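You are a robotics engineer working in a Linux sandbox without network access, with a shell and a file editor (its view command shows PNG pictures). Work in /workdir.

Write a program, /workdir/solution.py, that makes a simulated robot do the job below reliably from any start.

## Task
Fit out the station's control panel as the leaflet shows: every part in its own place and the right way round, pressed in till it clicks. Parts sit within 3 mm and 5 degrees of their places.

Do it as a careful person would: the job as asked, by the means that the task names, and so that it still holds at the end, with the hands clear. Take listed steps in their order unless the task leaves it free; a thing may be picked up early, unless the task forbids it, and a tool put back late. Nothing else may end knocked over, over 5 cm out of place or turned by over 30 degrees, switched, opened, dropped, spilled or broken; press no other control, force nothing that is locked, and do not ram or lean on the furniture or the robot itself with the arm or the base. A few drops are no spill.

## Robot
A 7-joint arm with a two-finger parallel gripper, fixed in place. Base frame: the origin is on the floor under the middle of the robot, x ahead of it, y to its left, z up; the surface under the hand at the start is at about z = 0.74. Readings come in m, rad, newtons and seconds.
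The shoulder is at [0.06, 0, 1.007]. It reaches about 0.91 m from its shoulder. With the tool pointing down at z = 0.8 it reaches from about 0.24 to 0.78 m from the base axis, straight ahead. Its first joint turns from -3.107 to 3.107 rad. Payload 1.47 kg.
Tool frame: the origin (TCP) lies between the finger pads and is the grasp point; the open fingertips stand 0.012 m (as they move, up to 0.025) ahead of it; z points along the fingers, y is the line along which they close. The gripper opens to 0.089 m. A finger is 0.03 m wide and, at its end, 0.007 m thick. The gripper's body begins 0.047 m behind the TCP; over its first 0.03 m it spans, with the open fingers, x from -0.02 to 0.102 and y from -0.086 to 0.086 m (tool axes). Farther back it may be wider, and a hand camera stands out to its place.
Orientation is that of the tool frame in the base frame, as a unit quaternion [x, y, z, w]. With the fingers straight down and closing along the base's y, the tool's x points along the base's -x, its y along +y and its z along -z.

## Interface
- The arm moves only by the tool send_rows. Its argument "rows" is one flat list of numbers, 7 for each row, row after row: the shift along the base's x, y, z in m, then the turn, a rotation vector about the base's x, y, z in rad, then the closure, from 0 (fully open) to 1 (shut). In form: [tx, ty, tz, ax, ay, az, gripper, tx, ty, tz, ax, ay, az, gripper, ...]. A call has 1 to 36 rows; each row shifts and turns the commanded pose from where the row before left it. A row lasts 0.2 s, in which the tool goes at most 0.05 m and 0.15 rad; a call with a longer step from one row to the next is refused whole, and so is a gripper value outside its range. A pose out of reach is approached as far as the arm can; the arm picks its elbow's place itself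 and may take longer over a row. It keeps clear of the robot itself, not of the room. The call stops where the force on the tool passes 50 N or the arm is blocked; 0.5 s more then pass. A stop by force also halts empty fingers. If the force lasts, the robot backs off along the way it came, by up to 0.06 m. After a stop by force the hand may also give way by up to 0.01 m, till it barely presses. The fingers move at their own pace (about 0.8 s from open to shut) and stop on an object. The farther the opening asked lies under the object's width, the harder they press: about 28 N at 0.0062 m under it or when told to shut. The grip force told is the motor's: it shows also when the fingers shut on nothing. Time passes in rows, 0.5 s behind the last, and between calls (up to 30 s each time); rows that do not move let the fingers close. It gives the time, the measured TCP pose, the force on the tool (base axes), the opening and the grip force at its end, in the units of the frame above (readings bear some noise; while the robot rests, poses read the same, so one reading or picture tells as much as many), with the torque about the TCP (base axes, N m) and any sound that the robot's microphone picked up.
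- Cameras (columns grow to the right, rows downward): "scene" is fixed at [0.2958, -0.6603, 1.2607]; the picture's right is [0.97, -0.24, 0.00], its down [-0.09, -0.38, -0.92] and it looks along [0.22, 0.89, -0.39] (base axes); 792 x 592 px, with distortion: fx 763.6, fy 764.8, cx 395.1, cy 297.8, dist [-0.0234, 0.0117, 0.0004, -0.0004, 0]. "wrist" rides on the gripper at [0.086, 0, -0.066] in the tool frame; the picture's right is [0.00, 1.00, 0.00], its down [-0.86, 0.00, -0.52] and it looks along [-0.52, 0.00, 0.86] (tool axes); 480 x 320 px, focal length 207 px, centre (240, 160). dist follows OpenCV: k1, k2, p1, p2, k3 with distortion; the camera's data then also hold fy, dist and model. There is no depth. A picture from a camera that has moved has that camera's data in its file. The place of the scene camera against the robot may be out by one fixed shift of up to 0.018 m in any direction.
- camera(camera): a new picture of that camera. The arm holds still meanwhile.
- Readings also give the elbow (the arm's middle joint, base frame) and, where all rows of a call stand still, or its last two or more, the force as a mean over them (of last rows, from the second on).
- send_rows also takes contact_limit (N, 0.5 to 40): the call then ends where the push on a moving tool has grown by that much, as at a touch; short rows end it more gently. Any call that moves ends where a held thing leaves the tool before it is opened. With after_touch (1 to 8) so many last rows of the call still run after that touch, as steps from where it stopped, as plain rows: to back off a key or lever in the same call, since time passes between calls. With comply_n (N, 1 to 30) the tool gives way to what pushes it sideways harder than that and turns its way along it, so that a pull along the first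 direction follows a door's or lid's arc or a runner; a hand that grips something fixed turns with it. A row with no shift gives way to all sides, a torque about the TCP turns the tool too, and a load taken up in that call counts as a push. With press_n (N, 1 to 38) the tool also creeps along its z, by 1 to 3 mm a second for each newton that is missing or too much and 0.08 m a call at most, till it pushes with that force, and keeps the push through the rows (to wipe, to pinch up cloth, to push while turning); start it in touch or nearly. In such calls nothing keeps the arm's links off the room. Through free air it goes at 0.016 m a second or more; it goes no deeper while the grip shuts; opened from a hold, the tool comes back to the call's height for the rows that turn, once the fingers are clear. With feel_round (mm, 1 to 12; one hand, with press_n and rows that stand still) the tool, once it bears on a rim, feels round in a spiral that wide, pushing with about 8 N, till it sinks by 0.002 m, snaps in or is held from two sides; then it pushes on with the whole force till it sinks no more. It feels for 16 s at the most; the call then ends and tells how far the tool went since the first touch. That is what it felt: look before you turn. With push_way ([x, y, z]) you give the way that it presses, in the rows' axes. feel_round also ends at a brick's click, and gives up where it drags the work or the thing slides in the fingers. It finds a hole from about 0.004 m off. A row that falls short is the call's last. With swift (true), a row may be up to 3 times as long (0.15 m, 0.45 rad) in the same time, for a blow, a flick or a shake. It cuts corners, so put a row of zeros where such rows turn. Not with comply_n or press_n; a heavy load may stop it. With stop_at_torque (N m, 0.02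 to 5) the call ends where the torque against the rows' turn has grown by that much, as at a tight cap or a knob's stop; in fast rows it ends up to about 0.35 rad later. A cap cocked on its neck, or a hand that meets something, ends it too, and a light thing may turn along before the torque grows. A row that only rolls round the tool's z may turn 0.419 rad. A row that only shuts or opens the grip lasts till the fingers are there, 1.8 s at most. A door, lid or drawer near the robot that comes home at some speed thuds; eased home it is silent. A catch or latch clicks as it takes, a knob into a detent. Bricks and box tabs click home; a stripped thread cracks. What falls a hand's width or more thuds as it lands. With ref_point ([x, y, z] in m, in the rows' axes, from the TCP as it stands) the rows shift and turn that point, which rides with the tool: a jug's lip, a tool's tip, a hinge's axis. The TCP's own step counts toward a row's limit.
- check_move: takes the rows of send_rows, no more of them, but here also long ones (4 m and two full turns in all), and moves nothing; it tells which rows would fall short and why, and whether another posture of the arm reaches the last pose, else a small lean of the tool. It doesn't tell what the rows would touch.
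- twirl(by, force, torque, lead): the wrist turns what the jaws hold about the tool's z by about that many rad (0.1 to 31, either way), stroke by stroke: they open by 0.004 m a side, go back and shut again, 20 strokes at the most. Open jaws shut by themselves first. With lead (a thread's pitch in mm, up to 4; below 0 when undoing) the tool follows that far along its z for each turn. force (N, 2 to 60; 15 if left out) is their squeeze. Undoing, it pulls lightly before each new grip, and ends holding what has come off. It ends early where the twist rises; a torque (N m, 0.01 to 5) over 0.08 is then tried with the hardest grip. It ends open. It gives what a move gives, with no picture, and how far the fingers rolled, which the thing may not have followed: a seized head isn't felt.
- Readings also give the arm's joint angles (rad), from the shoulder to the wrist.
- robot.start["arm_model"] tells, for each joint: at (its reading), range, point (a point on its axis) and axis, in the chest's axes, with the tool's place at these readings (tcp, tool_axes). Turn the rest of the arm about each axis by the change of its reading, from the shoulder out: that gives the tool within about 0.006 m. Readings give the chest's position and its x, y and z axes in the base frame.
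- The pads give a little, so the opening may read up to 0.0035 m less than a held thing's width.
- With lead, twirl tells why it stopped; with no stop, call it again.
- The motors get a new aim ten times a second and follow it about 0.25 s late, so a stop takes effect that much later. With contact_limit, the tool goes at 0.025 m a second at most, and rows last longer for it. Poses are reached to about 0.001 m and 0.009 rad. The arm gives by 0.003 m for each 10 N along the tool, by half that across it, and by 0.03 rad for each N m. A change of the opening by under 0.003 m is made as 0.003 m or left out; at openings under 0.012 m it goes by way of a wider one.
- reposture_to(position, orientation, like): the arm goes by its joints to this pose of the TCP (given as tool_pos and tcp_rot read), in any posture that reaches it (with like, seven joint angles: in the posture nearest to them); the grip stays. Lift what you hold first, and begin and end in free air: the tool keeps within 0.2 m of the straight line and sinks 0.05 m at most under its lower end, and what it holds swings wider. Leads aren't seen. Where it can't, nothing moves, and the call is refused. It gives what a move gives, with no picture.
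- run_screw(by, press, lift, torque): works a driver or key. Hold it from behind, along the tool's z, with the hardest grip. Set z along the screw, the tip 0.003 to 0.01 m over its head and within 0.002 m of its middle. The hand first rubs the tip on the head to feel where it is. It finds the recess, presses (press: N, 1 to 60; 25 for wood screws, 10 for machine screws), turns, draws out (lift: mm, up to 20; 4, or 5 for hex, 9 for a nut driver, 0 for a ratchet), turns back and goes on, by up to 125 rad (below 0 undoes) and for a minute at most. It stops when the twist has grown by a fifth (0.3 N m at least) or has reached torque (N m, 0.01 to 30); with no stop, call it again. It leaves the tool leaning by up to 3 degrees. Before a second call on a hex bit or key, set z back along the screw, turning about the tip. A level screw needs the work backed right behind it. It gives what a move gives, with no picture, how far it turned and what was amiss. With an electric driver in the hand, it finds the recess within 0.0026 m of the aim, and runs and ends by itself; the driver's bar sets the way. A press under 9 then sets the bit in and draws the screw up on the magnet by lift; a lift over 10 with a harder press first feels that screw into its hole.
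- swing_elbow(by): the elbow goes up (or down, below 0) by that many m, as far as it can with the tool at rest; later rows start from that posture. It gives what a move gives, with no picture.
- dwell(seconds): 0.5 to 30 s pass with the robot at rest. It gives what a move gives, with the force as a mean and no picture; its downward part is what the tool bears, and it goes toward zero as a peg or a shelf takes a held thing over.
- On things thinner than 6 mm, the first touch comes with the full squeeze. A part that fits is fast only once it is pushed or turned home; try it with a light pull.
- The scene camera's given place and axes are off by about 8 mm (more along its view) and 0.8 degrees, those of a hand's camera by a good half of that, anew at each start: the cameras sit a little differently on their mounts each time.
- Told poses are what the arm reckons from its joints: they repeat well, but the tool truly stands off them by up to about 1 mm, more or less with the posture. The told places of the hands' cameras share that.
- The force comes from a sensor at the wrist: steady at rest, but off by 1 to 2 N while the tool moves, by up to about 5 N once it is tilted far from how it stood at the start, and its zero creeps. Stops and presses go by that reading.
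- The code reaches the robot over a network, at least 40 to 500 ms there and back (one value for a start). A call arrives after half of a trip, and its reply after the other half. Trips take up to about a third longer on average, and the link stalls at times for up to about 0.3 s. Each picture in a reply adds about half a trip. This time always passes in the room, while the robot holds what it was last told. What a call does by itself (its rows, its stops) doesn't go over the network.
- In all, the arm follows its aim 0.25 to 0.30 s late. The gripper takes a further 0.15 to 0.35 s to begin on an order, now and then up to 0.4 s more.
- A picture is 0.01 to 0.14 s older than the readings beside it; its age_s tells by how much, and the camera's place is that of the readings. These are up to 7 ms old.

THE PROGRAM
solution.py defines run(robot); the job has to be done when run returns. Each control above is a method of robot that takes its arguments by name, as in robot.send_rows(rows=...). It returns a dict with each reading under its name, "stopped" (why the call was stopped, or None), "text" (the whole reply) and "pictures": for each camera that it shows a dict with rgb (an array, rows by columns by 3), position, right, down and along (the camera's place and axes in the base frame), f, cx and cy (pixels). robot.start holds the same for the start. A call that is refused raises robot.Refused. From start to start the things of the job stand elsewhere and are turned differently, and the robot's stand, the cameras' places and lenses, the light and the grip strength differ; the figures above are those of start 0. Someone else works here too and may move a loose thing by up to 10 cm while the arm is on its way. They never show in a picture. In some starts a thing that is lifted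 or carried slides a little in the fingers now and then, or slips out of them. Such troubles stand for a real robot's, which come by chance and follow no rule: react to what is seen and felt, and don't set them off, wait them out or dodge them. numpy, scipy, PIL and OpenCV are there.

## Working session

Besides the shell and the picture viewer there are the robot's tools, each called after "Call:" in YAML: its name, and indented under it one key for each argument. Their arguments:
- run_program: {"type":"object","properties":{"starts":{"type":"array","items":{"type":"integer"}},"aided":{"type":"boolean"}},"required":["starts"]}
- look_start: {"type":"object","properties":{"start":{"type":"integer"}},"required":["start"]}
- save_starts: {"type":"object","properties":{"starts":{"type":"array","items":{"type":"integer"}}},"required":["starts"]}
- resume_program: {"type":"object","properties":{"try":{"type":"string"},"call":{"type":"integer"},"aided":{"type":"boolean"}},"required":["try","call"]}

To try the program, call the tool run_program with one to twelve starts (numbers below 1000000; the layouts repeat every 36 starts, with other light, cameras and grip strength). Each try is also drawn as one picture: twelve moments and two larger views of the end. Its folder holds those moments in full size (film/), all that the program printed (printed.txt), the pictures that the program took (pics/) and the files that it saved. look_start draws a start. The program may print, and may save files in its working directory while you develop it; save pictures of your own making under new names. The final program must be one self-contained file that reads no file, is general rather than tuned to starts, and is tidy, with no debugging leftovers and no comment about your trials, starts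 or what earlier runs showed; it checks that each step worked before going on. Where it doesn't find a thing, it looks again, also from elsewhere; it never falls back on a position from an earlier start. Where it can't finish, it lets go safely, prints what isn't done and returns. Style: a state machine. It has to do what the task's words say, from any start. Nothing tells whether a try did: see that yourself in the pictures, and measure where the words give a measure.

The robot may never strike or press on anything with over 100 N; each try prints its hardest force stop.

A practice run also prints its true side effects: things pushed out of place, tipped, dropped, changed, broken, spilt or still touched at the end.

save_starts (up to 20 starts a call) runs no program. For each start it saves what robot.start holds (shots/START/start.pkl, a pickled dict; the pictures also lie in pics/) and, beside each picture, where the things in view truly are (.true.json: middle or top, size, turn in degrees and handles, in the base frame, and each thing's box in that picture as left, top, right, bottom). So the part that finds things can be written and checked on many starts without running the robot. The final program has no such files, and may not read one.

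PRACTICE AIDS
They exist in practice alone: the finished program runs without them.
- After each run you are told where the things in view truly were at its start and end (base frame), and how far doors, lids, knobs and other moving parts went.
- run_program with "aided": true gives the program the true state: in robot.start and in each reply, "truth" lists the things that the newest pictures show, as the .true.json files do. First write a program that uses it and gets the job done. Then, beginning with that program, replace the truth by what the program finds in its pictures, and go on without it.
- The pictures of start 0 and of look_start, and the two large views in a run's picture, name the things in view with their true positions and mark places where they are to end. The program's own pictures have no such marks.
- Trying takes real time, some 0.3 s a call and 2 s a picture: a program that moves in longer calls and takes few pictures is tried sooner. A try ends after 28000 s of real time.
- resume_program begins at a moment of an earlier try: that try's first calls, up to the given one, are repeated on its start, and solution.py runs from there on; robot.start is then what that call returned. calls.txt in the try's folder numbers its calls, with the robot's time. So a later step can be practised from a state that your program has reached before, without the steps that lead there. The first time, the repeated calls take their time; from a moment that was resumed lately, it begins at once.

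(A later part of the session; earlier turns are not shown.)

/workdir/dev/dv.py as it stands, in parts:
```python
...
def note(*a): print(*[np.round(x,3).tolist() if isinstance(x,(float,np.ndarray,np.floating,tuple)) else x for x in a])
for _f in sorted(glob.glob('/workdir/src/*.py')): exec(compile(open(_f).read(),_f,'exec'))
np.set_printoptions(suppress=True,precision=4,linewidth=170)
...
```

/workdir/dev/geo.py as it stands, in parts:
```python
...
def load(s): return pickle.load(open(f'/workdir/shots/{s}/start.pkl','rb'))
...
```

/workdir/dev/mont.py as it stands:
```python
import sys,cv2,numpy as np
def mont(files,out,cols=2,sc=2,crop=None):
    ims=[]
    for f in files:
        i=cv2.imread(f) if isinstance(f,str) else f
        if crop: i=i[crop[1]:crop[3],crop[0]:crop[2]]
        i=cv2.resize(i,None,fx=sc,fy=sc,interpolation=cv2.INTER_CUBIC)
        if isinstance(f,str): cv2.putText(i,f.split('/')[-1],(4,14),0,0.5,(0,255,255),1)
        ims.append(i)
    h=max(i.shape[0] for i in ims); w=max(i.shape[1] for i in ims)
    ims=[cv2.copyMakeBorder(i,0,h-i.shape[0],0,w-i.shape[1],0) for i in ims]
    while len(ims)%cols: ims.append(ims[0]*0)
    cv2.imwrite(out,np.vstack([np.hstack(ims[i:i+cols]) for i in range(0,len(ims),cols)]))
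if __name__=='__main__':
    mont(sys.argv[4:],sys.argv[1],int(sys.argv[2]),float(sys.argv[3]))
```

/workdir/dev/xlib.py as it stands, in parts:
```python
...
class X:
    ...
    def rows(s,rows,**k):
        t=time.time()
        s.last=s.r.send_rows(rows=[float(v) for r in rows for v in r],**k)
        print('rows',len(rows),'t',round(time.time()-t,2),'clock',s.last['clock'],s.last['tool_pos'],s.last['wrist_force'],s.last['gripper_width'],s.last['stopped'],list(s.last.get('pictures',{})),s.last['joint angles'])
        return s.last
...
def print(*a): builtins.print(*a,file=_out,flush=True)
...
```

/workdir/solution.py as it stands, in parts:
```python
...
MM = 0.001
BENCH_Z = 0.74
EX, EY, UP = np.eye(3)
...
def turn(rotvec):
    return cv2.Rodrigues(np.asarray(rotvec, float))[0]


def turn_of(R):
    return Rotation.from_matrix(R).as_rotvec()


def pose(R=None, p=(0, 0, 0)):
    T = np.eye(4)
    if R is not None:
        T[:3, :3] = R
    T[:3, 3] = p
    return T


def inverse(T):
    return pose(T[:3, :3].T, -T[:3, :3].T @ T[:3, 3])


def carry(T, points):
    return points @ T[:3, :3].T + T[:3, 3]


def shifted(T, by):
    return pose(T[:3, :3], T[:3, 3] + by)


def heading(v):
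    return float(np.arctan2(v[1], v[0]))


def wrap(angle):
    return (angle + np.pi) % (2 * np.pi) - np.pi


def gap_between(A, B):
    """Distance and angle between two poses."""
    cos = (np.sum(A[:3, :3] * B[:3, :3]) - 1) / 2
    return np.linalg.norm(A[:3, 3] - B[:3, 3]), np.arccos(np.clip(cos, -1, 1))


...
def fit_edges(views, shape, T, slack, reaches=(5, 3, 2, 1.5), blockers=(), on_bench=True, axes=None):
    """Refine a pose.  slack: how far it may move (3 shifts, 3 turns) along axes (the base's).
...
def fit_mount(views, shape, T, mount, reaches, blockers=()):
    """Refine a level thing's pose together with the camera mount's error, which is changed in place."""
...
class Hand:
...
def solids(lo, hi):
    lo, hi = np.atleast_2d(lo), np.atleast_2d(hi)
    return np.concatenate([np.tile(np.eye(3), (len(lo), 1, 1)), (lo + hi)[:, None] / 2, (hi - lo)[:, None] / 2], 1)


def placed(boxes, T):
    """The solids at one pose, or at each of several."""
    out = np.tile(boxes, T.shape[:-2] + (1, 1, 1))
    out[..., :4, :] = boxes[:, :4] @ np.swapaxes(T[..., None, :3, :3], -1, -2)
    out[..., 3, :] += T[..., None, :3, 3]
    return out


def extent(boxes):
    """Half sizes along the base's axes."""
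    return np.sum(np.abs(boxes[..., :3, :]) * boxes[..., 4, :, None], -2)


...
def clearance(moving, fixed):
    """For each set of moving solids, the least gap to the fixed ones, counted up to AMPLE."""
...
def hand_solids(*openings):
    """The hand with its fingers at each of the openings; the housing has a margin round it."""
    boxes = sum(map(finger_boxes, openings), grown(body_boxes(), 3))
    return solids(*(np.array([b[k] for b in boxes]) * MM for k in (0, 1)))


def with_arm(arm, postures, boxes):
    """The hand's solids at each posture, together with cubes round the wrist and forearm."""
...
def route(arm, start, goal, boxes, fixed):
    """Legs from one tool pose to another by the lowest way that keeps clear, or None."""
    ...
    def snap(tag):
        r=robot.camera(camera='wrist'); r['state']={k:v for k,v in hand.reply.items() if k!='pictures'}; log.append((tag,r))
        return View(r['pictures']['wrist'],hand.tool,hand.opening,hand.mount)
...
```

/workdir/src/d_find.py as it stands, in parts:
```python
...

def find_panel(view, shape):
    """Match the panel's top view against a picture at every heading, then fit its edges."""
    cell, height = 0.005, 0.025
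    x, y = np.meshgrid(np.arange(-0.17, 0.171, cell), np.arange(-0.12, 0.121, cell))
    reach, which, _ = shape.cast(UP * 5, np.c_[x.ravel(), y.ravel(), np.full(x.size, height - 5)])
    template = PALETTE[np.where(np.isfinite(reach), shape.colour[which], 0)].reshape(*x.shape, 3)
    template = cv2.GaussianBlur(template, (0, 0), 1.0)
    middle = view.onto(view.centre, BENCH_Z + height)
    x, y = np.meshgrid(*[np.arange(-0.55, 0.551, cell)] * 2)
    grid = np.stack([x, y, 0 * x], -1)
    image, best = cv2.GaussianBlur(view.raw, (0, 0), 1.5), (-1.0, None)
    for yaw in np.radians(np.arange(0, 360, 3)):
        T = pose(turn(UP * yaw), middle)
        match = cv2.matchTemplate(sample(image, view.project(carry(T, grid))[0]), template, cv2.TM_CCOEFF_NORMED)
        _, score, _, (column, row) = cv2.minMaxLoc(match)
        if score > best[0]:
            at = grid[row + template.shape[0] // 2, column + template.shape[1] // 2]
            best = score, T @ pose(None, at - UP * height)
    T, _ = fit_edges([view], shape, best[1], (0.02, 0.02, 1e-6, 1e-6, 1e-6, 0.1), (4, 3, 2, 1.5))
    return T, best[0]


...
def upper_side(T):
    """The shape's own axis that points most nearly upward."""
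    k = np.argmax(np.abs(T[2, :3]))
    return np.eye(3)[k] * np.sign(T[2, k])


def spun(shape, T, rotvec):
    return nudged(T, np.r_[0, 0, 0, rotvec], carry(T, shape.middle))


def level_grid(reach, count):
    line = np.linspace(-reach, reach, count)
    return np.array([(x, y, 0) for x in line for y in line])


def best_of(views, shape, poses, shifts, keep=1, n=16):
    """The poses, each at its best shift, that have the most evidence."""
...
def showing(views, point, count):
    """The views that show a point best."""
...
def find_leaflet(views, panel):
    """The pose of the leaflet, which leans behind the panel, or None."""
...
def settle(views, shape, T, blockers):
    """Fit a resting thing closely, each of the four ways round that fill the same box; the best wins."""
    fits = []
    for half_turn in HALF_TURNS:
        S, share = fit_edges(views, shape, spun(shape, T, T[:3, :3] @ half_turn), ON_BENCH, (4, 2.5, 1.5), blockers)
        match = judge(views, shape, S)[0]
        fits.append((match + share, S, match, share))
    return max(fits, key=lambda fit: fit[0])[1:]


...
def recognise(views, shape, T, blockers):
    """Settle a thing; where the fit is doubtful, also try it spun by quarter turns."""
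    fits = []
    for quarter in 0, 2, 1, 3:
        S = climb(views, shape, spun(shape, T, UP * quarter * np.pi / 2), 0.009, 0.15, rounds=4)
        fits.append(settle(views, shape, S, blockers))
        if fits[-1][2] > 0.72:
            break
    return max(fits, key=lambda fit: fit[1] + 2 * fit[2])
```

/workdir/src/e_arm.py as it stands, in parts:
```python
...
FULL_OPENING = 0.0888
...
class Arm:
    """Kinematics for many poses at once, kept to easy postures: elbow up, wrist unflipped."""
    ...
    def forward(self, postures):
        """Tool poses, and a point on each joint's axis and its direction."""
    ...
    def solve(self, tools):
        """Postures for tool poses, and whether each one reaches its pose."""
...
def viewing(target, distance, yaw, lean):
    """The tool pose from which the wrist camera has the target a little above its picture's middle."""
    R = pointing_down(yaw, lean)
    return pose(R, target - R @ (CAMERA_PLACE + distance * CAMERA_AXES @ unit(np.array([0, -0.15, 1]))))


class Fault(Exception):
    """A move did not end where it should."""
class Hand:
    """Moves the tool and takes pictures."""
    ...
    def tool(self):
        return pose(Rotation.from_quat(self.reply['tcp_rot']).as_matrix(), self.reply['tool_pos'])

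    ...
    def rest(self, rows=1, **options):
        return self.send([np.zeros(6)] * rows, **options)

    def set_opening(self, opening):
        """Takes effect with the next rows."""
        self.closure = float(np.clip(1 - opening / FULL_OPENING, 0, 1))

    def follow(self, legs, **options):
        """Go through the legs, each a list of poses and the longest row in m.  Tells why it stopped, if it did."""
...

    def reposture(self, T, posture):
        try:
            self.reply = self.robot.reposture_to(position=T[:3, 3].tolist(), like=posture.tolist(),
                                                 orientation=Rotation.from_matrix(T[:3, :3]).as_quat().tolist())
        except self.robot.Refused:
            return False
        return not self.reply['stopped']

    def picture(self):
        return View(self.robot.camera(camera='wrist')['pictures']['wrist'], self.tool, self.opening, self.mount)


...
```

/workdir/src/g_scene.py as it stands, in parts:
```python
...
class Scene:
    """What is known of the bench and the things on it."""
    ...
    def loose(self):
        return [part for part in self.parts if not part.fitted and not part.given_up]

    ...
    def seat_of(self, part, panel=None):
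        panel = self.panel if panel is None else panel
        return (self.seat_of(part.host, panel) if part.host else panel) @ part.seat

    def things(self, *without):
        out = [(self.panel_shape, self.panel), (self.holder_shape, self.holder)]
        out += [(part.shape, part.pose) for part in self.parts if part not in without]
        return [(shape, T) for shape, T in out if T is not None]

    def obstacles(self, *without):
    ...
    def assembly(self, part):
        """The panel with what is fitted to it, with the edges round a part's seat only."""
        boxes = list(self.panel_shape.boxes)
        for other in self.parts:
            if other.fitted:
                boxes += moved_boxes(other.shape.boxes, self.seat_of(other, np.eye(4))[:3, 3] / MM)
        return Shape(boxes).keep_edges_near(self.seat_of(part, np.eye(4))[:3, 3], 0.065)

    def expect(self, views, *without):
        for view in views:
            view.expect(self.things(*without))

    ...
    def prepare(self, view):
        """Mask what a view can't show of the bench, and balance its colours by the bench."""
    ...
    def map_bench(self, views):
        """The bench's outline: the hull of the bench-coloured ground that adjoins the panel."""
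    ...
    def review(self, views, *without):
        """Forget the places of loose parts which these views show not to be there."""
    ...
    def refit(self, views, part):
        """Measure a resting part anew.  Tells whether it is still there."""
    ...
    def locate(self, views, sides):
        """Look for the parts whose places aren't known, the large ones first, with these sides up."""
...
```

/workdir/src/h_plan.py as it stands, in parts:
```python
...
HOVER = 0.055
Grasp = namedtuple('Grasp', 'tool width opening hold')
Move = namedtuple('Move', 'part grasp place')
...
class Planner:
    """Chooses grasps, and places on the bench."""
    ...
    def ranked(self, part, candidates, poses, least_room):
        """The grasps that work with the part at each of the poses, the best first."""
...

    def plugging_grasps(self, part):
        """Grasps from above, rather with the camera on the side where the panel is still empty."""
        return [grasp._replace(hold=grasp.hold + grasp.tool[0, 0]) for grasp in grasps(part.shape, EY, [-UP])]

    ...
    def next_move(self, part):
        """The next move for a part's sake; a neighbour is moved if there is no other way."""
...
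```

```bash
cd /workdir && python - <<'E'
s=open('src/d_find.py').read()
s=s.replace("fits.append((match + share, S, match, share))","fits.append((match + share - 0.06 * half_turn.any(), S, match, share))")
s=s.replace("    return max(fits, key=lambda fit: fit[1] + 2 * fit[2])","    return max(fits, key=lambda fit: fit[1] + 2 * fit[2] + 0.1 * (fit is fits[0]))")
s+='''

IN_HAND = (0.003, 0.0003, 0.0007, 0.01, 0.06, 0.02)


def fit_held(view, shape, held):
    """Measure a held thing's pose in the tool frame; if it isn't as expected, look how it may have slid."""
    def fit(T, slack):
        return fit_edges([view], shape, T, slack, (4, 2.5, 1.5, 1.5), on_bench=False, axes=view.tool[:3, :3])

    T = view.tool @ held
    fits = [fit(T, IN_HAND)]
    if fits[0][1] < 0.62:
        shifts = level_grid(0.014, 15) @ view.tool[:3, [0, 2, 1]].T
        poses = [spun(shape, T, view.tool[:3, 1] * a) for a in np.radians(np.arange(-36, 37, 4))]
        fits += [fit(S, np.multiply(IN_HAND, (1, 1, 5, 1, 2, 1))) for S in best_of([view], shape, poses, shifts, 6, 24)]
    T, share = max(fits, key=lambda f: f[1] + 0.05 * (f is fits[0]))
    return inverse(view.tool) @ T, share
'''
open('src/d_find.py','w').write(s)
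E
cat > src/i_job.py <<'E'


# ---------------------------------------------------------------- the job

# Where to look, in the panel's frame: x, y, and for close looks the hand's turn and leans.
SURVEY = ((-0.4, -0.1), (-0.3, 0.08), (-0.17, -0.13), (0, 0.06), (0.17, -0.13), (0.3, 0.08), (0.43, -0.1))
FARTHER = ((0.5, 0.15), (0.2, 0.2), (-0.2, 0.2), (-0.5, 0.15), (0, -0.16))
CLOSE_LOOKS = ((0.06, -0.02, -1.6, (0, 0.2)), (-0.05, -0.02, -1.6, (0.45, 0.2, 0)), (0, -0.02, 0, (0, 0.2)),
               (0.05, -0.02, 1.6, (0.45, 0.2, 0)), (-0.06, -0.02, 1.6, (0, 0.2)))
MOST_SETBACKS = 8


class Job:
    """The state machine.  Each state does one step, checks it, and returns the next state."""

    def __init__(self, robot):
        self.hand, self.arm = Hand(robot), Arm(robot.start)
        self.scene = Scene(self.arm.shoulder)
        self.planner = Planner(self.arm, self.scene)
        self.bearings = [0.3, -0.3, 0.9, 0.0, -0.9, 0.6]
        self.views = []
        self.move = self.held = self.seat = self.trouble_spot = None

    def run(self, state):
        while state:
            mark(self, state)
            try:
                state = state()
            except (Fault, self.hand.robot.Refused) as trouble:
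                note('FAULT', repr(trouble))
                state = self.recover

    # ---- moving and looking

    def travel(self, goal):
        hand = self.hand
        boxes = hand_solids(hand.opening, FULL_OPENING * (1 - hand.closure))
        if self.held is not None:
            boxes = np.vstack([boxes, placed(self.move.part.solid, self.held)])
        legs = route(self.arm, hand.tool, goal, boxes, self.scene.obstacles())
        if legs is None:
            raise Fault('no clear way')
        stopped = hand.follow(legs)
        distance, angle = gap_between(hand.tool, goal)
        note('travel', len(legs), (distance, angle), hand.posture.round(2))
        if stopped or distance > 0.008 or angle > 0.06:
            raise Fault(stopped or 'fell short')

    def rise(self, by):
        if self.hand.straight(shifted(self.hand.tool, UP * by), 0.03):
            raise Fault(self.hand.reply['stopped'])

    def look(self):
        return self.scene.prepare(self.hand.picture())

    def look_at(self, target, distance, swing=0.0, leans=(0.5, 0.35, 0.2, 0, -0.2)):
        """A list with one view of the target, or with none if the arm can't get to one."""
        tools = [viewing(target, distance, heading(target - self.arm.shoulder) + swing, lean) for lean in leans]
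        postures, reached = self.arm.solve(tools)
        reached &= clearance(with_arm(self.arm, postures, hand_solids(FULL_OPENING)), self.scene.obstacles()) > 0.015
        if not reached.any():
            return []
        self.hand.set_opening(FULL_OPENING)
        self.travel(tools[np.argmax(reached)])
        return [self.look()]

    def on_panel(self, x, y):
        return carry(self.scene.panel, np.array([x, y, 0.0]))

    def measure_grip(self, view):
        held, share = fit_held(view, self.move.part.shape, self.held)
        note('grip', 1000 * (held[:3, 3] - self.held[:3, 3]), np.degrees(turn_of(held[:3, :3] @ self.held[:3, :3].T)), share)
        if share > 0.4:
            self.held = held
        return share > 0.4

    def let_go(self):
        """Open the fingers and rise clear of the part."""
        part, hand = self.move.part, self.hand
        part.pose, self.held = hand.tool @ self.held, None
        hand.set_opening(self.move.grasp.opening)
        hand.rest()
        self.rise(HOVER)

    # ---- states

    def find_panel(self):
        if not self.bearings:
            return self.finish
        hand, scene, bearing = self.hand, self.scene, self.bearings.pop(0)
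        self.rise(max(BENCH_Z + 0.36 - hand.tool[2, 3], MM))
        goal = viewing(scene.shoulder + 0.5 * turn(UP * bearing) @ EX, 0.46, bearing, 0.35)
        posture = self.arm.solve([goal])[0][0]
        if not hand.reposture(goal, posture):
            for between in np.linspace(hand.posture, posture, 4)[1:]:
                T = self.arm.forward(between[None])[0][0]
                hand.reposture(shifted(T, UP * max(goal[2, 3] - T[2, 3], 0)), between)
        self.views = [hand.picture()]
        T, score = match_panel(self.views[0], scene.panel_shape)
        note('panel', T[:3, 3], score)
        if score < 0.48:
            return self.find_panel
        scene.panel = T
        return self.survey

    def survey(self):
        scene = self.scene
        for x, y in SURVEY:
            self.views += self.look_at(self.on_panel(x, y), 0.28)
        scene.panel, share = fit_mount(self.views, scene.panel_shape, scene.panel, self.hand.mount, (8, 6, 5, 4, 3, 3))
        views = [scene.prepare(view) for view in self.views]
        scene.leaflet = find_leaflet(showing(views, self.on_panel(0, 0.17), 4), scene.panel)
        note('survey', share, None if scene.leaflet is None else (inverse(scene.panel) @ scene.leaflet)[:3, 3])
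        return self.calibrate

    def calibrate(self):
        scene, wide = self.scene, list(self.views)
        for x, y, swing, leans in CLOSE_LOOKS:
            self.views += self.look_at(self.on_panel(x, y), 0.21, swing, leans)
        scene.panel, share = fit_mount(self.views[1:], scene.panel_shape, scene.panel, self.hand.mount,
                                       (6, 4, 3, 2, 2, 1.5))
        note('calibrate', share, scene.panel[:3, 3])
        if share < 0.55:
            self.hand.mount[:] = np.eye(4)
            return self.find_panel
        scene.map_bench([scene.prepare(view) for view in wide])
        scene.locate([scene.prepare(view) for view in self.views], (EX,))
        self.views = []
        return self.choose

    def choose(self):
        scene = self.scene
        for part in scene.loose:
            part.given_up = part.setbacks > MOST_SETBACKS or bool(part.host and part.host.given_up)
        if not scene.loose:
            return self.finish
        part = scene.loose[0]
        if part.pose is None or any(other.last_seen is not None for other in scene.lost):
            return self.search
        self.move = self.planner.next_move(part)
        part.setbacks += 0.3 if self.move else 2
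        if self.move is None:
            self.trouble_spot = part.middle
            return self.search
        return self.inspect

    def hover(self):
        part, grasp, _ = self.move
        note('move', part.name, upper_side(part.pose), 'plug' if self.move.place is None else upper_side(self.move.place), grasp.hold)
        self.hand.set_opening(grasp.opening)
        self.travel(shifted(part.pose @ grasp.tool, UP * HOVER))

    def inspect(self):
        scene, part, believed = self.scene, self.move.part, self.move.part.pose
        self.hover()
        views = [self.look()]
        scene.review(views, part)
        if not scene.refit(views, part) or any(other.last_seen is not None for other in scene.lost):
            return self.choose
        distance, angle = gap_between(believed, part.pose)
        if distance > 0.005 or angle > 0.15:
            return self.choose
        if not self.planner.still_works(self.move):
            return self.choose
        return self.take

    def take(self):
        (part, grasp, _), hand = self.move, self.hand
        goal = part.pose @ grasp.tool
        hand.follow([([shifted(goal, UP * 0.045), goal], 0.005)], contact_limit=6)
        note('down', 1000 * (hand.tool[:3, 3] - goal[:3, 3]), gap_between(hand.tool, goal)[1])
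        if gap_between(hand.tool, goal)[0] > 3 * MM:
            raise Fault('a finger met something')
        hand.set_opening(grasp.width - 8 * MM)
        hand.rest()
        note('width', hand.opening, grasp.width, hand.reply['grasp_force'])
        if not self.is_holding():
            hand.set_opening(max(grasp.opening, hand.opening + 6 * MM))
            hand.rest()
            raise Fault('the fingers did not close on the part')
        self.held = inverse(hand.tool) @ part.pose
        self.held[1, 3] -= carry(self.held, np.where(np.abs(self.held[1, :3]) > 0.7, part.shape.middle, carry(inverse(self.held), np.zeros(3))))[1]
        self.held = self.centred(self.held)
        part.pose = part.last_seen = None
        self.rise(HOVER)
        return self.align if self.move.place is None else self.set_down

    def centred(self, held):
        """How a part sits once the fingers have pushed it to their middle and square to them."""
        shape = self.move.part.shape
        face = held[:3, np.argmax(np.abs(held[1, :3]))]
        held = spun(shape, held, np.cross(face, EY) * np.sign(face[1]))
        return shifted(held, -EY * carry(held, shape.middle)[1])

    def is_holding(self):
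        width = self.move.grasp.width
        return max(width - 5 * MM, MM) < self.hand.opening < width + 3.5 * MM

    def set_down(self):
        (part, grasp, place), hand = self.move, self.hand
        self.travel(shifted(place @ inverse(self.held), UP * HOVER))
        view = self.look()
        self.measure_grip(view)
        goal = place @ inverse(self.held)
        stopped = hand.follow([([shifted(goal, UP * 0.045), shifted(goal, UP * 3 * MM)], 0.005)], contact_limit=6)
        if not stopped:
            hand.straight(shifted(goal, -UP * 2 * MM), MM, contact_limit=3)
        note('placed', 1000 * (hand.tool[:3, 3] - goal[:3, 3]), hand.reply['stopped'], hand.reply['wrist_force'])
        if hand.tool[2, 3] - goal[2, 3] > 6 * MM or not self.is_holding():
            raise Fault('the part did not reach the bench')
        self.let_go()
        part.pose[2, 3] = place[2, 3]
        return self.choose

    def align(self):
        part, hand, scene = self.move.part, self.hand, self.scene
        self.seat, assembly = scene.seat_of(part), scene.assembly(part)
        height = scene.height_round(part) + 0.012
        self.travel(shifted(self.seat, UP * height) @ inverse(self.held))
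        for _ in range(4):
            view = self.look()
            self.measure_grip(view)
            panel, share = fit_edges([view], assembly, scene.panel, (0.002, 0.002, 0.002, 0.002, 0.002, 0.005),
                                     (3, 2, 1.5), [(part.shape, view.tool @ self.held)])
            self.seat = scene.seat_of(part, panel)
            off = (inverse(self.seat) @ hand.tool @ self.held)
            note('seat', 1000 * (self.seat[:3, 3] - scene.seat_of(part)[:3, 3]), share, 'off', 1000 * off[:3, 3], np.degrees(turn_of(off[:3, :3])))
            low = off[2, 3] < part.depth + 6 * MM
            if low and np.linalg.norm(off[:2, 3]) < 0.5 * MM and gap_between(off, np.eye(4))[1] < 0.015:
                break
            goal = shifted(self.seat, UP * (part.depth + 3 * MM)) @ inverse(self.held)
            above = shifted(goal, UP * max(hand.tool[2, 3] - goal[2, 3] - 0.005, 0))
            if hand.follow([([above, goal], 0.005)], contact_limit=6):
                raise Fault('the part met something over its seat')
        return self.plug

    def plug(self):
        part, hand = self.move.part, self.hand
        goal = self.seat @ inverse(self.held)
        hand.straight(shifted(goal, -UP * MM), 0.002, contact_limit=5)
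        left = hand.tool[2, 3] - goal[2, 3]
        note('touch', 1000 * (hand.tool[:3, 3] - goal[:3, 3]), hand.reply['text'])
        if left > part.depth - 2.5 * MM:
            hand.rest(5, press_n=12, feel_round=3)
            note('feel', 1000 * (hand.tool[:3, 3] - goal[:3, 3]), hand.reply['text'])
        for force in 12, 22, 32:
            hand.rest(6, press_n=force)
            note('press', force, 1000 * (hand.tool[:3, 3] - goal[:3, 3]), hand.reply['text'])
            if 'click' in hand.reply['text']:
                break
        self.let_go()
        return self.verify

    def verify(self):
        part, scene = self.move.part, self.scene
        view = self.look()
        T, share = fit_edges([view], part.shape, self.seat, (0.003, 0.003, 0.003, 0.05, 0.05, 0.05), (4, 2.5, 1.5),
                             scene.things(part), on_bench=False)
        off = inverse(self.seat) @ T
        note('verify', 1000 * off[:3, 3], np.degrees(turn_of(off[:3, :3])), share)
        part.pose, part.fitted = scene.seat_of(part), True
        return self.choose

    def search(self):
        return self.finish

    def recover(self):
        return self.finish

    def finish(self):
        undone = [part.name for part in self.scene.parts if not part.fitted]
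        print('Not fitted: ' + ', '.join(undone) if undone else 'The panel is fitted out.')
        return None


def run(robot):
    job = Job(robot)
    job.run(job.find_panel)
E
python - <<'E'
s=open('/workdir/src/i_job.py').read()
i=s.index("        self.held = inverse(hand.tool) @ part.pose\n"); j=s.index("        part.pose = part.last_seen = None")
s=s[:i]+"        self.held = self.centred(inverse(hand.tool) @ part.pose)\n"+s[j:]
open('/workdir/src/i_job.py','w').write(s)
s=open('/workdir/src/d_find.py').read().replace("def find_panel(","def match_panel(")
open('/workdir/src/d_find.py','w').write(s)
s=open('/workdir/src/e_arm.py').read()
s=s.replace("    def reposture(self","    def straight(self, goal, stride, **options):\n        return self.follow([([goal], stride)], **options)\n\n    def reposture(self")
open('/workdir/src/e_arm.py','w').write(s)
s=open('/workdir/src/g_scene.py').read()
s=s.replace("    def expect(self, views",'''    def height_round(self, part):
        """How far the things round a part's seat stand above that seat."""
        seat, boxes = self.seat_of(part), self.obstacles(part)
        column = placed(solids(part.shape.bounds[0], part.shape.bounds[1] + UP * 0.2), seat)
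        near = clearance(boxes[:, None], column) < 0.012
        return (boxes[near, 3, 2] + extent(boxes[near])[:, 2]).max() - seat[2, 3]

    def expect(self, views''')
open('/workdir/src/g_scene.py','w').write(s)
s=open('/workdir/src/h_plan.py').read()
s=s.replace("    def plugging_grasps(",'''    def still_works(self, move):
        return bool(self.ranked(move.part, [move.grasp], [shifted(move.part.pose, UP * 0.5 * MM)], MM))

    def plugging_grasps(''')
open('/workdir/src/h_plan.py','w').write(s)
E
cat > dev/wrap.py <<'E'


# ================= development harness
import pickle as _pk, time as _tm, traceback as _tb, base64 as _b64
_out=open('out.txt','w'); _log=open('log.pkl','wb'); _N=[_FIRST]; _T0=_tm.time(); _CLK=[0]
def _f(x):
    if isinstance(x,(float,np.floating)): return f'{x:.4g}' if abs(x)<0.1 else f'{x:.2f}'
    if isinstance(x,(tuple,list,np.ndarray)): return '['+' '.join(_f(y) if not isinstance(y,(float,np.floating)) else f'{round(float(y),3):g}' for y in x)+']'
    return str(x)
def note(*a): print('   ',*map(_f,a),file=_out,flush=True)
def _snap(job):
    s=job.scene; P=s.parts
    return dict(parts=[{k:v for k,v in vars(p).items() if k not in('shape','host','solid','seat','depth','name','colour')} for p in P],
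        scene={k:getattr(s,k) for k in('panel','leaflet','holder','bench','gain')},mount=job.hand.mount.copy(),closure=job.hand.closure,
        job={k:v for k,v in vars(job).items() if k not in('hand','arm','scene','planner','views','move')},
        move=job.move and (P.index(job.move.part),tuple(job.move.grasp),job.move.place),reply={k:v for k,v in job.hand.reply.items() if k not in('pictures','truth')})
def _restore(job,d):
    for p,v in zip(job.scene.parts,d['parts']): vars(p).update(v)
    vars(job.scene).update(d['scene']); job.hand.mount[:]=d['mount']; job.hand.closure=d['closure']; vars(job).update(d['job']); job.hand.reply=d['reply']
    if d['move']: job.move=Move(job.scene.parts[d['move'][0]],Grasp(*d['move'][1]),d['move'][2])
def mark(job,state):
    print(f'#{_N[0]} {state.__name__} t={_CLK[0]:.0f} real={_tm.time()-_T0:.0f}',file=_out,flush=True)
    _pk.dump(('state',_N[0],state.__name__,_snap(job)),_log); _log.flush()
    if _STOP and state.__name__=='choose' and sum(p.fitted for p in job.scene.parts)>=_STOP: raise SystemExit
class _Rob:
    def __init__(s,r): s.r=r; s.start=r.start; s.Refused=r.Refused; s.job=None
    def __getattr__(s,name):
        def f(**k):
            _N[0]+=1; r=getattr(s.r,name)(**k); _CLK[0]=r.get('clock',_CLK[0])
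            if name=='camera':
                _pk.dump(('pic',_N[0],r['pictures'],_snap(s.job)),_log); _log.flush()
            else: _pk.dump(('call',_N[0],name,k,{a:b for a,b in r.items() if a not in('pictures','truth')}),_log)
            if r.get('sound') or r.get('sounds'): note('SOUND',r.get('sound') or r.get('sounds'))
            return r
        return f
def run(robot):
    rob=_Rob(robot); snap=_RESUME and _pk.loads(_b64.b64decode(_RESUME))
    if snap: rob.start=snap['start']
    _pk.dump(('start',0,{k:v for k,v in rob.start.items() if k!='pictures'}),_log)
    job=rob.job=Job(rob); state='find_panel'
    if snap: _restore(job,snap); state=snap['state']
    try: job.run(getattr(job,state))
    except SystemExit: pass
    except Exception: print(_tb.format_exc(),file=_out,flush=True); raise
    finally: _log.flush()
E
cat > dev/build.py <<'E'
"""build.py dev [stop] | resume RUN CALL [STATE] [stop] | final"""
import sys,glob,re,pickle,base64
src=''.join(open(f).read() for f in sorted(glob.glob('/workdir/src/*.py')))
def records(run):
    f=open(glob.glob(f'/workdir/runs/{run}*/log.pkl')[0],'rb')
    while True:
        try: yield pickle.load(f)
        except Exception: return
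if __name__=='__main__':
    mode=sys.argv[1]
    if mode=='final':
        src=re.sub(r'(?m)^ *(note|mark)\(.*\n','',src).replace(' as trouble:',':')
    else:
        first,res,stop=0,None,0
        if mode=='resume':
            R=list(records(sys.argv[2])); first=int(sys.argv[3])
            st=[r for r in R if r[0]=='state' and r[1]==first and (len(sys.argv)<5 or sys.argv[4] in('-',r[2]))][0]
            res=base64.b64encode(pickle.dumps(dict(st[3],state=st[2],start=R[0][2]))).decode()
            if len(sys.argv)>5: stop=int(sys.argv[5])
        elif len(sys.argv)>2: stop=int(sys.argv[2])
        src+=f'\n_FIRST={first}; _STOP={stop}; _RESUME={res!r}\n'+open('/workdir/dev/wrap.py').read()
    compile(src,'s','exec'); open('/workdir/solution.py','w').write(src)
E
python dev/build.py dev 2; ls runs
```

```text
002_start1
004_start0
005_start0
006_start0
007_start0
008_start0
009_start0
009_start15
009_start18
009_start3
009_start6
009_start9
```

Call:
run_program:
  starts: [0]

```text
start 0: the program ran to its end; ended at 200 s after 91 calls; force stops 0; side effects: none; picture: runs/010_start0/film.png
truly, at the start (base frame, m): power module middle [0.377, 0.52, 0.761], turned 92.0 degrees; processor module middle [0.146, 0.579, 0.761], turned 25.0 degrees; input module middle [0.307, 0.68, 0.754], turned 144.0 degrees; output module middle [0.195, 0.381, 0.754], turned -105.0 degrees; analogue module middle [0.297, 0.26, 0.754], turned -47.0 degrees; end module middle [0.259, 0.487, 0.752], turned 105.0 degrees; orange terminal block middle [0.507, 0.122, 0.748], turned -124.0 degrees; green terminal block middle [0.711, -0.037, 0.748], turned 98.0 degrees; red terminal block middle [0.673, 0.151, 0.748], turned -92.0 degrees; blue terminal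 block middle [0.468, 0.084, 0.748], turned 8.0 degrees; memory card middle [0.421, 0.138, 0.76], turned -45.0 degrees; plug-in relay middle [0.374, 0.199, 0.751], turned 166.0 degrees; plug-in relay middle [0.488, -0.004, 0.751], turned -73.0 degrees; plug-in relay middle [0.648, 0.004, 0.751], turned -76.0 degrees; plug-in relay middle [0.443, 0.17, 0.751], turned 128.0 degrees; purple fuse carrier middle [0.563, 0.166, 0.747], turned -177.0 degrees
truly, at the end (base frame, m): power module middle [0.434, 0.41, 0.796], turned -46.0 degrees; processor module middle [0.465, 0.379, 0.799], turned -45.0 degrees; input module middle [0.307, 0.68, 0.754], turned 144.0 degrees; output module middle [0.195, 0.381, 0.754], turned -105.0 degrees; analogue module middle [0.297, 0.26, 0.754], turned -47.0 degrees; end module middle [0.259, 0.487, 0.752], turned 105.0 degrees; orange terminal block middle [0.507, 0.122, 0.748], turned -124.0 degrees; green terminal block middle [0.711, -0.037, 0.748], turned 98.0 degrees; red terminal block middle [0.673, 0.151, 0.748], turned -92.0 degrees; blue terminal block middle [0.468, 0.084, 0.748], turned 8.0 degrees; memory card middle [0.421, 0.138, 0.76], turned -45.0 degrees; plug-in relay middle [0.374, 0.199, 0.751], turned 166.0 degrees; plug-in relay middle [0.488, -0.004, 0.751], turned -73.0 degrees; plug-in relay middle [0.648, 0.004, 0.751], turned -76.0 degrees; plug-in relay middle [0.443, 0.17, 0.751], turned 128.0 degrees; purple fuse carrier middle [0.563, 0.166, 0.747], turned -177.0 degrees
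```

```bash
cd /workdir && grep -v locate runs/010_start0/out.txt | cut -c1-700; tail -3 runs/010_start0/calls.txt | cut -c1-200
```

```text
#0 find_panel t=0 real=0
    panel [0.468 0.316 0.74] 0.71
#3 survey t=5 real=3
    travel 1 [0.001 0.006] [0.88 -0.13 0.59 2.4 0.14 0.5 -0.1]
    travel 1 [0.001 0.007] [0.74 0.25 0.44 2 -0.18 0.57 0.12]
    travel 1 [0.001 0.013] [0.79 -0.65 0.3 2.83 0.31 0.6 -0.23]
    travel 1 [0.001 0.007] [0.41 0.04 0.26 2.23 -0.02 0.52 0.02]
    travel 1 [0.001 0.005] [0.19 -0.39 0.05 2.67 0.04 0.51 -0.03]
    travel 1 [0.001 0.006] [0.18 0.42 0.06 1.72 -0.04 0.66 0.03]
    travel 1 [0.001 0.001] [-0.03 0.25 -0.07 1.97 0.03 0.57 -0.02]
    survey 0.84 [-0.025 0.218 0.005]
#17 calibrate t=24 real=18
    travel 1 [0.001 0.007] [0.54 0.26 0.03 2.02 -0.01 0.87 1.62]
    travel 1 [0.001 0.008] [0.97 0.35 0.09 1.94 -0.53 1.06 2.21]
    travel 1 [0.001 0.005] [0.42 0.21 0.26 2.09 -0.07 0.85 0.05]
    travel 1 [0.001 0.007] [-0.13 0.42 0.46 1.9 0.29 1.01 -2.03]
    travel 1 [0.001 0.005] [0.3 0.24 0.51 2.08 -0.16 0.85 -1.5]
    calibrate 0.83 [0.467 0.325 0.74]
    holder [0.422 0.138 0.74] 0.62 [2.533 0.003] [2.394 0.001]
#27 choose t=40 real=43
#27 inspect t=40 real=43
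    move power module [1 0 0] [0 0 1] 2.50
    travel 1 [0.001 0.004] [0.05 0.65 1.02 2.15 0.96 -0.01 -1.76]
    refit power module [0 0.001] [1 0 0] 2.90 0.94
#29 take t=59 real=48
    down [0.06 -0.001 0.49] 0.008121
    width 0.05 0.05006 27.20
#32 set_down t=66 real=51
    travel 3 [0.001 0.008] [1.19 0.93 0.25 1.14 -0.82 1.63 -0.79]
    grip [0.039 0.32 0.226] [0.163 1.628 0.258] 0.92
    placed [-0.189 0.132 0.039] stopped in row 7: the force on the tool changed by as much as was asked; the commanded pose now lies on the row's line, as far along as the tool got [-0.3 0 0.2]
#38 choose t=80 real=60
#38 inspect t=80 real=60
    move power module [0 0 1] plug 3.60
    travel 3 [0.001 0.004] [0.63 0.6 0.52 1.65 -0.34 0.99 -1.09]
    refit power module [0.001 0.003] [0 0 1] 2.22 0.83
#40 take t=83 real=62
    down [0.242 0.2 -0.896] 0.004568
    width 0.05 0.05006 27.10
#43 align t=90 real=64
    travel 3 [0.002 0.008] [0.84 0.44 -0.01 1.84 0 0.87 1.61]
    grip [0.537 -0.061 0.519] [-0.254 0.052 -0.059] 0.65
    seat [-0.214 -0.478 -0.12] 0.77 off [1.027 1.592 22.702] [-0.474 -0.406 0.303]
    grip [0.256 -0.848 -0.612] [-0.269 -0 -0.234] 0.65
    seat [0.398 -0.156 0.493] 0.73 off [0.315 -0.857 9.902] [-0.205 -0.177 0.049]
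    grip [-0.085 0.179 -0.113] [0.336 0.107 0.288] 0.64
    seat [0.196 -0.379 0.438] 0.75 off [-0.419 0.705 10.972] [0.457 0.1 -0.273]
    grip [0.074 0.062 0.131] [0.001 0.004 0.043] 0.64
    seat [0.27 -0.386 0.454] 0.73 off [-0.591 0.091 11.811] [-0.233 0.307 -0.309]
#52 plug t=102 real=72
    touch [-0.207 -0.158 7.317] clock: 103.1
tool_pos: [0.4339, 0.4097, 0.8254]
tcp_rot: [0.925, -0.381, -0.001, -0.002]
wrist_force: [-0.1, -0.1, -0.4]
wrist_torque: [0.01, -0.01, -0.01]
gripper_width: 0.05
grasp_force: 27.4
joint angles: [0.834, 0.447, -0.005, 1.874, 0.009, 0.817, 1.606]
elbow: [0.1769, 0.1288, 1.249]
joints allow a turn about the tool's z of: [2.094, -5.236]
chest position: [-0.0002, 0.0002, 1.007]
chest axes: [[1.0, 0.0, 0.0], [0.0, 1.0, 0.0], [0.0, 0.0, 1.0]]
stopped in row 5: the force on the tool changed by as much as was asked; the commanded pose now lies on the row's line, as far along as the tool got
    feel [-0.407 0.242 0.917] clock: 120.4
tool_pos: [0.4337, 0.4101, 0.819]
tcp_rot: [0.92, -0.392, -0.002, -0.004]
wrist_force: [0.8, 0.0, 6.4]
mean force: [-1.37, -1.0, 7.03]
wrist_torque: [-0.21, 0.01, 0.93]
gripper_width: 0.05
grasp_force: 27.4
joint angles: [0.836, 0.459, -0.007, 1.878, 0.012, 0.799, 1.628]
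elbow: [0.179, 0.131, 1.2469]
joints allow a turn about the tool's z of: [2.094, -5.236]
the tool went since the first touch: [-0.0001, 0.0, -0.0039]
chest position: [-0.0003, 0.0001, 1.007]
chest axes: [[1.0, 0.0, 0.0001], [0.0, 1.0, 0.0001], [-0.0001, -0.0001, 1.0]]
    press 12 [-0.507 0.142 0.817] clock: 122.3
tool_pos: [0.4336, 0.41, 0.8189]
tcp_rot: [0.92, -0.392, -0.001, -0.006]
wrist_force: [-2.1, -2.2, 11.6]
mean force: [-1.61, -1.62, 10.69]
wrist_torque: [-0.11, 0.09, 0.29]
gripper_width: 0.05
grasp_force: 27.4
joint angles: [0.836, 0.456, -0.007, 1.883, 0.014, 0.792, 1.627]
elbow: [0.178, 0.1301, 1.247]
joints allow a turn about the tool's z of: [2.094, -5.236]
chest position: [-0.0004, -0.0, 1.007]
chest axes: [[1.0, 0.0, 0.0002], [0.0, 1.0, 0.0002], [-0.0002, -0.0002, 1.0]]
    press 22 [-0.307 0.342 -1.083] clock: 124.2
tool_pos: [0.4338, 0.4102, 0.817]
tcp_rot: [0.919, -0.393, -0.001, -0.004]
wrist_force: [-5.2, -5.5, 22.0]
mean force: [-4.59, -4.91, 19.25]
wrist_torque: [-0.37, 0.28, 0.25]
gripper_width: 0.05
grasp_force: 27.9
joint angles: [0.838, 0.463, -0.007, 1.878, 0.012, 0.794, 1.63]
elbow: [0.179, 0.1321, 1.2459]
joints allow a turn about the tool's z of: [2.094, -5.236]
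chest position: [-0.0006, -0.0002, 1.007]
chest axes: [[1.0, 0.0, 0.0004], [0.0, 1.0, 0.0004], [-0.0004, -0.0004, 1.0]]
heard: snap
    press 32 [-0.207 0.542 -1.483] clock: 126.1
tool_pos: [0.4339, 0.4104, 0.8166]
tcp_rot: [0.919, -0.393, -0.002, -0.005]
wrist_force: [-8.6, -9.6, 31.0]
mean force: [-8.26, -9.07, 29.87]
wrist_torque: [-0.37, 0.41, 0.28]
gripper_width: 0.05
grasp_force: 28.0
joint angles: [0.836, 0.466, -0.007, 1.876, 0.014, 0.794, 1.628]
elbow: [0.1798, 0.1319, 1.2449]
joints allow a turn about the tool's z of: [2.094, -5.236]
chest position: [-0.0008, -0.0006, 1.0069]
chest axes: [[1.0, 0.0, 0.0006], [0.0, 1.0, 0.0006], [-0.0006, -0.0006, 1.0]]
#59 verify t=130 real=92
    verify [-1.661 0.034 -1.063] [-0.439 0.985 -0.913] 0.83
#60 choose t=130 real=93
#60 inspect t=130 real=93
    move processor module [1 0 0] [0 0 1] 2.60
    travel 3 [0.001 0.004] [1.15 0.5 0.52 1.93 -1.15 0.91 -1.12]
    refit processor module [0.001 0.007] [1 0 0] 2.06 0.88
#62 take t=138 real=97
    down [-0.042 0.115 0.466] 0.003577
    width 0.05 0.05006 27.90
#65 set_down t=146 real=101
    travel 3 [0.001 0.01] [1.77 1.2 0.02 0.73 -0.85 1.73 2.14]
    grip [2.521 0.026 1.36] [-0.39 2.194 -0.641] 0.78
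    placed [0.328 -0.264 0.215] stopped in row 8: the force on the tool changed by as much as was asked; the commanded pose now lies on the row's line, as far along as the tool got [-0.5 0.5 0.7]
#71 choose t=161 real=112
#71 inspect t=161 real=112
    move processor module [0 0 1] plug 3.50
    travel 3 [0.002 0.003] [0.92 0.85 0.79 1.36 -0.62 1.18 -1.11]
    refit processor module [0.001 0.009] [0 0 1] 2.23 0.83
#73 take t=168 real=116
    down [0.204 0.098 0.646] 0.006831
    width 0.05 0.05006 27.40
#76 align t=176 real=120
    travel 3 [0.001 0.007] [0.61 0.35 0.15 1.8 -0.06 1 1.58]
    grip [0.633 -0.913 0.899] [0.239 0.115 0.114] 0.79
    seat [-0.092 -0.348 0.063] 0.94 off [0.435 1.343 72.501] [0.478 -0.131 -0.574]
    grip [-0.116 -0.43 -0.407] [0.061 0.158 0.126] 0.66
    seat [0.197 0.056 0.032] 0.79 off [0.444 -0.503 11.535] [-0.11 -0.11 0.169]
    grip [0.105 0.131 0.377] [-0.017 0.027 0.08] 0.65
    seat [0.077 -0.043 -0.449] 0.82 off [-0.121 0.693 12.043] [-0.036 -0.09 0.046]
    grip [0.197 -0.117 -0.183] [0.104 -0.028 0.061] 0.64
    seat [0.239 -0.192 0.09] 0.77 off [0.077 0.073 9.896] [0.417 0.107 -0.178]
#84 plug t=189 real=130
    touch [-0.628 0.711 4.684] clock: 191.0
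tool_pos: [0.4667, 0.3775, 0.8307]
tcp_rot: [0.925, -0.38, -0.003, 0.002]
wrist_force: [-0.3, 0.3, 0.1]
wrist_torque: [0.08, -0.09, 0.02]
gripper_width: 0.05
grasp_force: 27.3
joint angles: [0.62, 0.449, 0.143, 1.855, -0.077, 0.848, 1.58]
elbow: [0.1971, 0.1069, 1.2481]
joints allow a turn about the tool's z of: [2.094, -5.236]
chest position: [-0.0, 0.0, 1.007]
chest axes: [[1.0, 0.0, 0.0], [0.0, 1.0, 0.0], [0.0, 0.0, 1.0]]
stopped in row 7: the force on the tool changed by as much as was asked; the commanded pose now lies on the row's line, as far along as the tool got
    press 12 [-0.328 0.511 3.284] clock: 192.9
tool_pos: [0.467, 0.3773, 0.8293]
tcp_rot: [0.925, -0.38, -0.003, 0.002]
wrist_force: [-3.9, -2.4, 11.2]
mean force: [-3.27, -1.89, 9.21]
wrist_torque: [-0.07, 0.11, 0.01]
gripper_width: 0.05
grasp_force: 27.8
joint angles: [0.62, 0.454, 0.141, 1.855, -0.077, 0.845, 1.58]
elbow: [0.1981, 0.1081, 1.248]
joints allow a turn about the tool's z of: [2.094, -5.236]
chest position: [-0.0002, -0.0002, 1.007]
chest axes: [[1.0, 0.0, 0.0002], [0.0, 1.0, 0.0002], [-0.0002, -0.0002, 1.0]]
    press 22 [-0.328 1.011 -0.916] clock: 194.8
tool_pos: [0.467, 0.3778, 0.8251]
tcp_rot: [0.925, -0.38, -0.003, 0.003]
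wrist_force: [-8.2, -6.4, 22.5]
mean force: [-6.49, -4.8, 18.32]
wrist_torque: [-0.25, 0.23, -0.03]
gripper_width: 0.05
grasp_force: 27.0
joint angles: [0.62, 0.464, 0.141, 1.852, -0.079, 0.84, 1.58]
elbow: [0.2, 0.109, 1.246]
joints allow a turn about the tool's z of: [2.094, -5.236]
chest position: [-0.0005, -0.0004, 1.007]
chest axes: [[1.0, 0.0, 0.0005], [0.0, 1.0, 0.0004], [-0.0005, -0.0004, 1.0]]
heard: snap
    press 32 [-0.228 1.111 -1.216] clock: 196.7
tool_pos: [0.4671, 0.3779, 0.8248]
tcp_rot: [0.925, -0.38, -0.002, 0.003]
wrist_force: [-11.6, -9.6, 30.7]
mean force: [-11.28, -9.29, 29.94]
wrist_torque: [-0.32, 0.28, -0.04]
gripper_width: 0.05
grasp_force: 28.3
joint angles: [0.621, 0.464, 0.14, 1.854, -0.08, 0.838, 1.583]
elbow: [0.2, 0.109, 1.246]
joints allow a turn about the tool's z of: [2.094, -5.236]
chest position: [-0.0007, -0.0004, 1.0069]
chest axes: [[1.0, 0.0, 0.0007], [0.0, 1.0, 0.0006], [-0.0007, -0.0006, 1.0]]
#90 verify t=200 real=138
    verify [-1.669 -0.02 -0.921] [-0.248 0.524 -0.009] 0.77
#91 choose t=200 real=138
89 198.8 s send_rows
90 200.3 s send_rows
91 200.4 s camera
```

```bash
cd /workdir && cat > dev/t13.py <<'E'
from dv import *
from build import records
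R=list(records(sys.argv[1])); cmd=None
for r in R:
    if r[0]!='call': continue
    _,n,name,k,rep=r; T=pose(Rotation.from_quat(rep['tcp_rot']).as_matrix(),rep['tool_pos'])
    if name=='send_rows' and cmd is not None and not rep['stopped'] and 'press_n' not in k:
        rows=np.reshape(k['rows'],(-1,7)); own=last.copy()
        for w in rows: cmd=pose(turn(w[3:6])@cmd[:3,:3],cmd[:3,3]+w[:3]); own=pose(turn(w[3:6])@own[:3,:3],own[:3,3]+w[:3])
        if n<int(sys.argv[2]): print(n,len(rows),'cum',(1000*(T[:3,3]-cmd[:3,3])).round(1),(1000*turn_of(T[:3,:3]@cmd[:3,:3].T)).round(0),'own',(1000*(T[:3,3]-own[:3,3])).round(1),(1000*turn_of(T[:3,:3]@own[:3,:3].T)).round(0))
    else: cmd=T.copy()
    last=T
print([k for k in rep],[r[4].get('heard') for r in R if r[0]=='call' and 'heard' in r[4]['text']])
E
python dev/t13.py 010 55
```

```text
4 14 cum [-0.2 -0.  -0.8] [-3. -3.  4.] own [-0.2 -0.  -0.8] [-3. -3.  4.]
6 6 cum [ 0.4  0.  -1. ] [-3.  5.  5.] own [ 0.6  0.  -0.2] [1. 7. 1.]
8 7 cum [-0.4 -0.2 -1.1] [ 8. -2.  8.] own [-0.8 -0.2 -0. ] [10. -7.  3.]
10 7 cum [ 0.1 -0.  -1.1] [ 3. -1.  4.] own [ 0.5  0.2 -0. ] [-4.  4. -4.]
12 7 cum [-0.6 -0.  -0.7] [ 3. -4.  9.] own [-0.6 -0.   0.4] [ 1. -2.  5.]
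14 7 cum [ 0.6 -0.  -0.4] [3. 0. 5.] own [1.1 0.  0.3] [-0.  4. -4.]
16 6 cum [-0.2 -0.1 -0.9] [ 3. -1.  4.] own [-0.8 -0.1 -0.5] [-0. -0. -1.]
18 10 cum [-0.6  0.3 -1.1] [-5. -2.  4.] own [-0.4  0.4 -0.1] [-6.  1.  2.]
20 6 cum [-0.1  0.2 -1.2] [ 1.  0. -0.] own [ 0.5 -0.1 -0.1] [ 6.  2. -4.]
22 13 cum [ 0.  -0.5 -1.4] [-0.  1.  5.] own [ 0.1 -0.7 -0.2] [ 0. -0.  5.]
24 13 cum [ 0.1 -0.4 -0.4] [-1.  5.  4.] own [0.1 0.1 1.1] [-1.  7.  0.]
26 6 cum [-0.3 -0.4 -0.7] [-3.  1.  5.] own [-0.4  0.  -0.3] [ 0. -4.  3.]
28 10 cum [-0.  -0.8 -1.7] [ 2. -4.  4.] own [ 0.3 -0.4 -1. ] [ 3. -2. -1.]
30 13 cum [ 0.  -0.8 -1.2] [-0.  4.  7.] own [ 0.1 -0.   0.5] [-2.  7.  2.]
31 1 cum [-0.1 -0.7 -1. ] [-0.  4.  7.] own [-0.1  0.1  0.2] [0. 0. 0.]
32 4 cum [-0.8 -0.4 -1.3] [-3.  4.  7.] own [-0.7  0.3 -0.3] [-3. -0.  0.]
33 24 cum [ 0.1 -0.5 -0.3] [-4. -1.  3.] own [ 0.9 -0.1  1. ] [ 2. -3.  7.]
35 13 cum [-0.1 -0.5 -0.6] [-3.  3.  5.] own [-0.2  0.  -0.3] [2. 4. 2.]
37 1 cum [0. 0. 0.] [-1. -2.  0.] own [0. 0. 0.] [-1. -2.  0.]
38 4 cum [ 0.2 -0.1  0.2] [-0.  1.  2.] own [ 0.2 -0.1  0.2] [0. 3. 2.]
39 10 cum [-0.6 -0.5  0.9] [-2. -3.  2.] own [-0.8 -0.4  0.7] [-3. -2. -0.]
41 13 cum [-0.3 -0.3 -0. ] [-4. -4. -1.] own [ 0.2  0.2 -0.9] [-2. -2. -4.]
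42 1 cum [-0.3 -0.4  0.2] [-5. -6. -1.] own [ 0.  -0.1  0.2] [-1. -2.  0.]
43 4 cum [-0.7 -0.4 -0.1] [-6. -4. -1.] own [-0.4  0.  -0.3] [-1.  3. -0.]
44 26 cum [0.4 0.3 1. ] [-1.  2.  3.] own [1.1 0.6 1.1] [-7. -2.  4.]
46 4 cum [-0.3 -0.6 -0.1] [-2. -1.  1.] own [-0.7 -0.8 -1.1] [-2. -3. -2.]
48 1 cum [-0.1 -0.2 -0.3] [ 2. -0.  2.] own [ 0.2  0.4 -0.2] [4. 1. 1.]
50 1 cum [-0.   0.4  0.7] [ 3.  7. -3.] own [0.1 0.5 1. ] [ 1.  7. -5.]
52 1 cum [-0.6 -0.4 -0.2] [1. 1. 1.] own [-0.6 -0.8 -0.9] [-2. -5.  3.]
['stopped', 'text', 'clock', 'tool_pos', 'tcp_rot', 'wrist_force', 'wrist_torque', 'gripper_width', 'grasp_force', 'joint angles', 'elbow', "joints allow a turn about the tool's z of", 'chest position', 'chest axes'] ['snap', 'snap']
```

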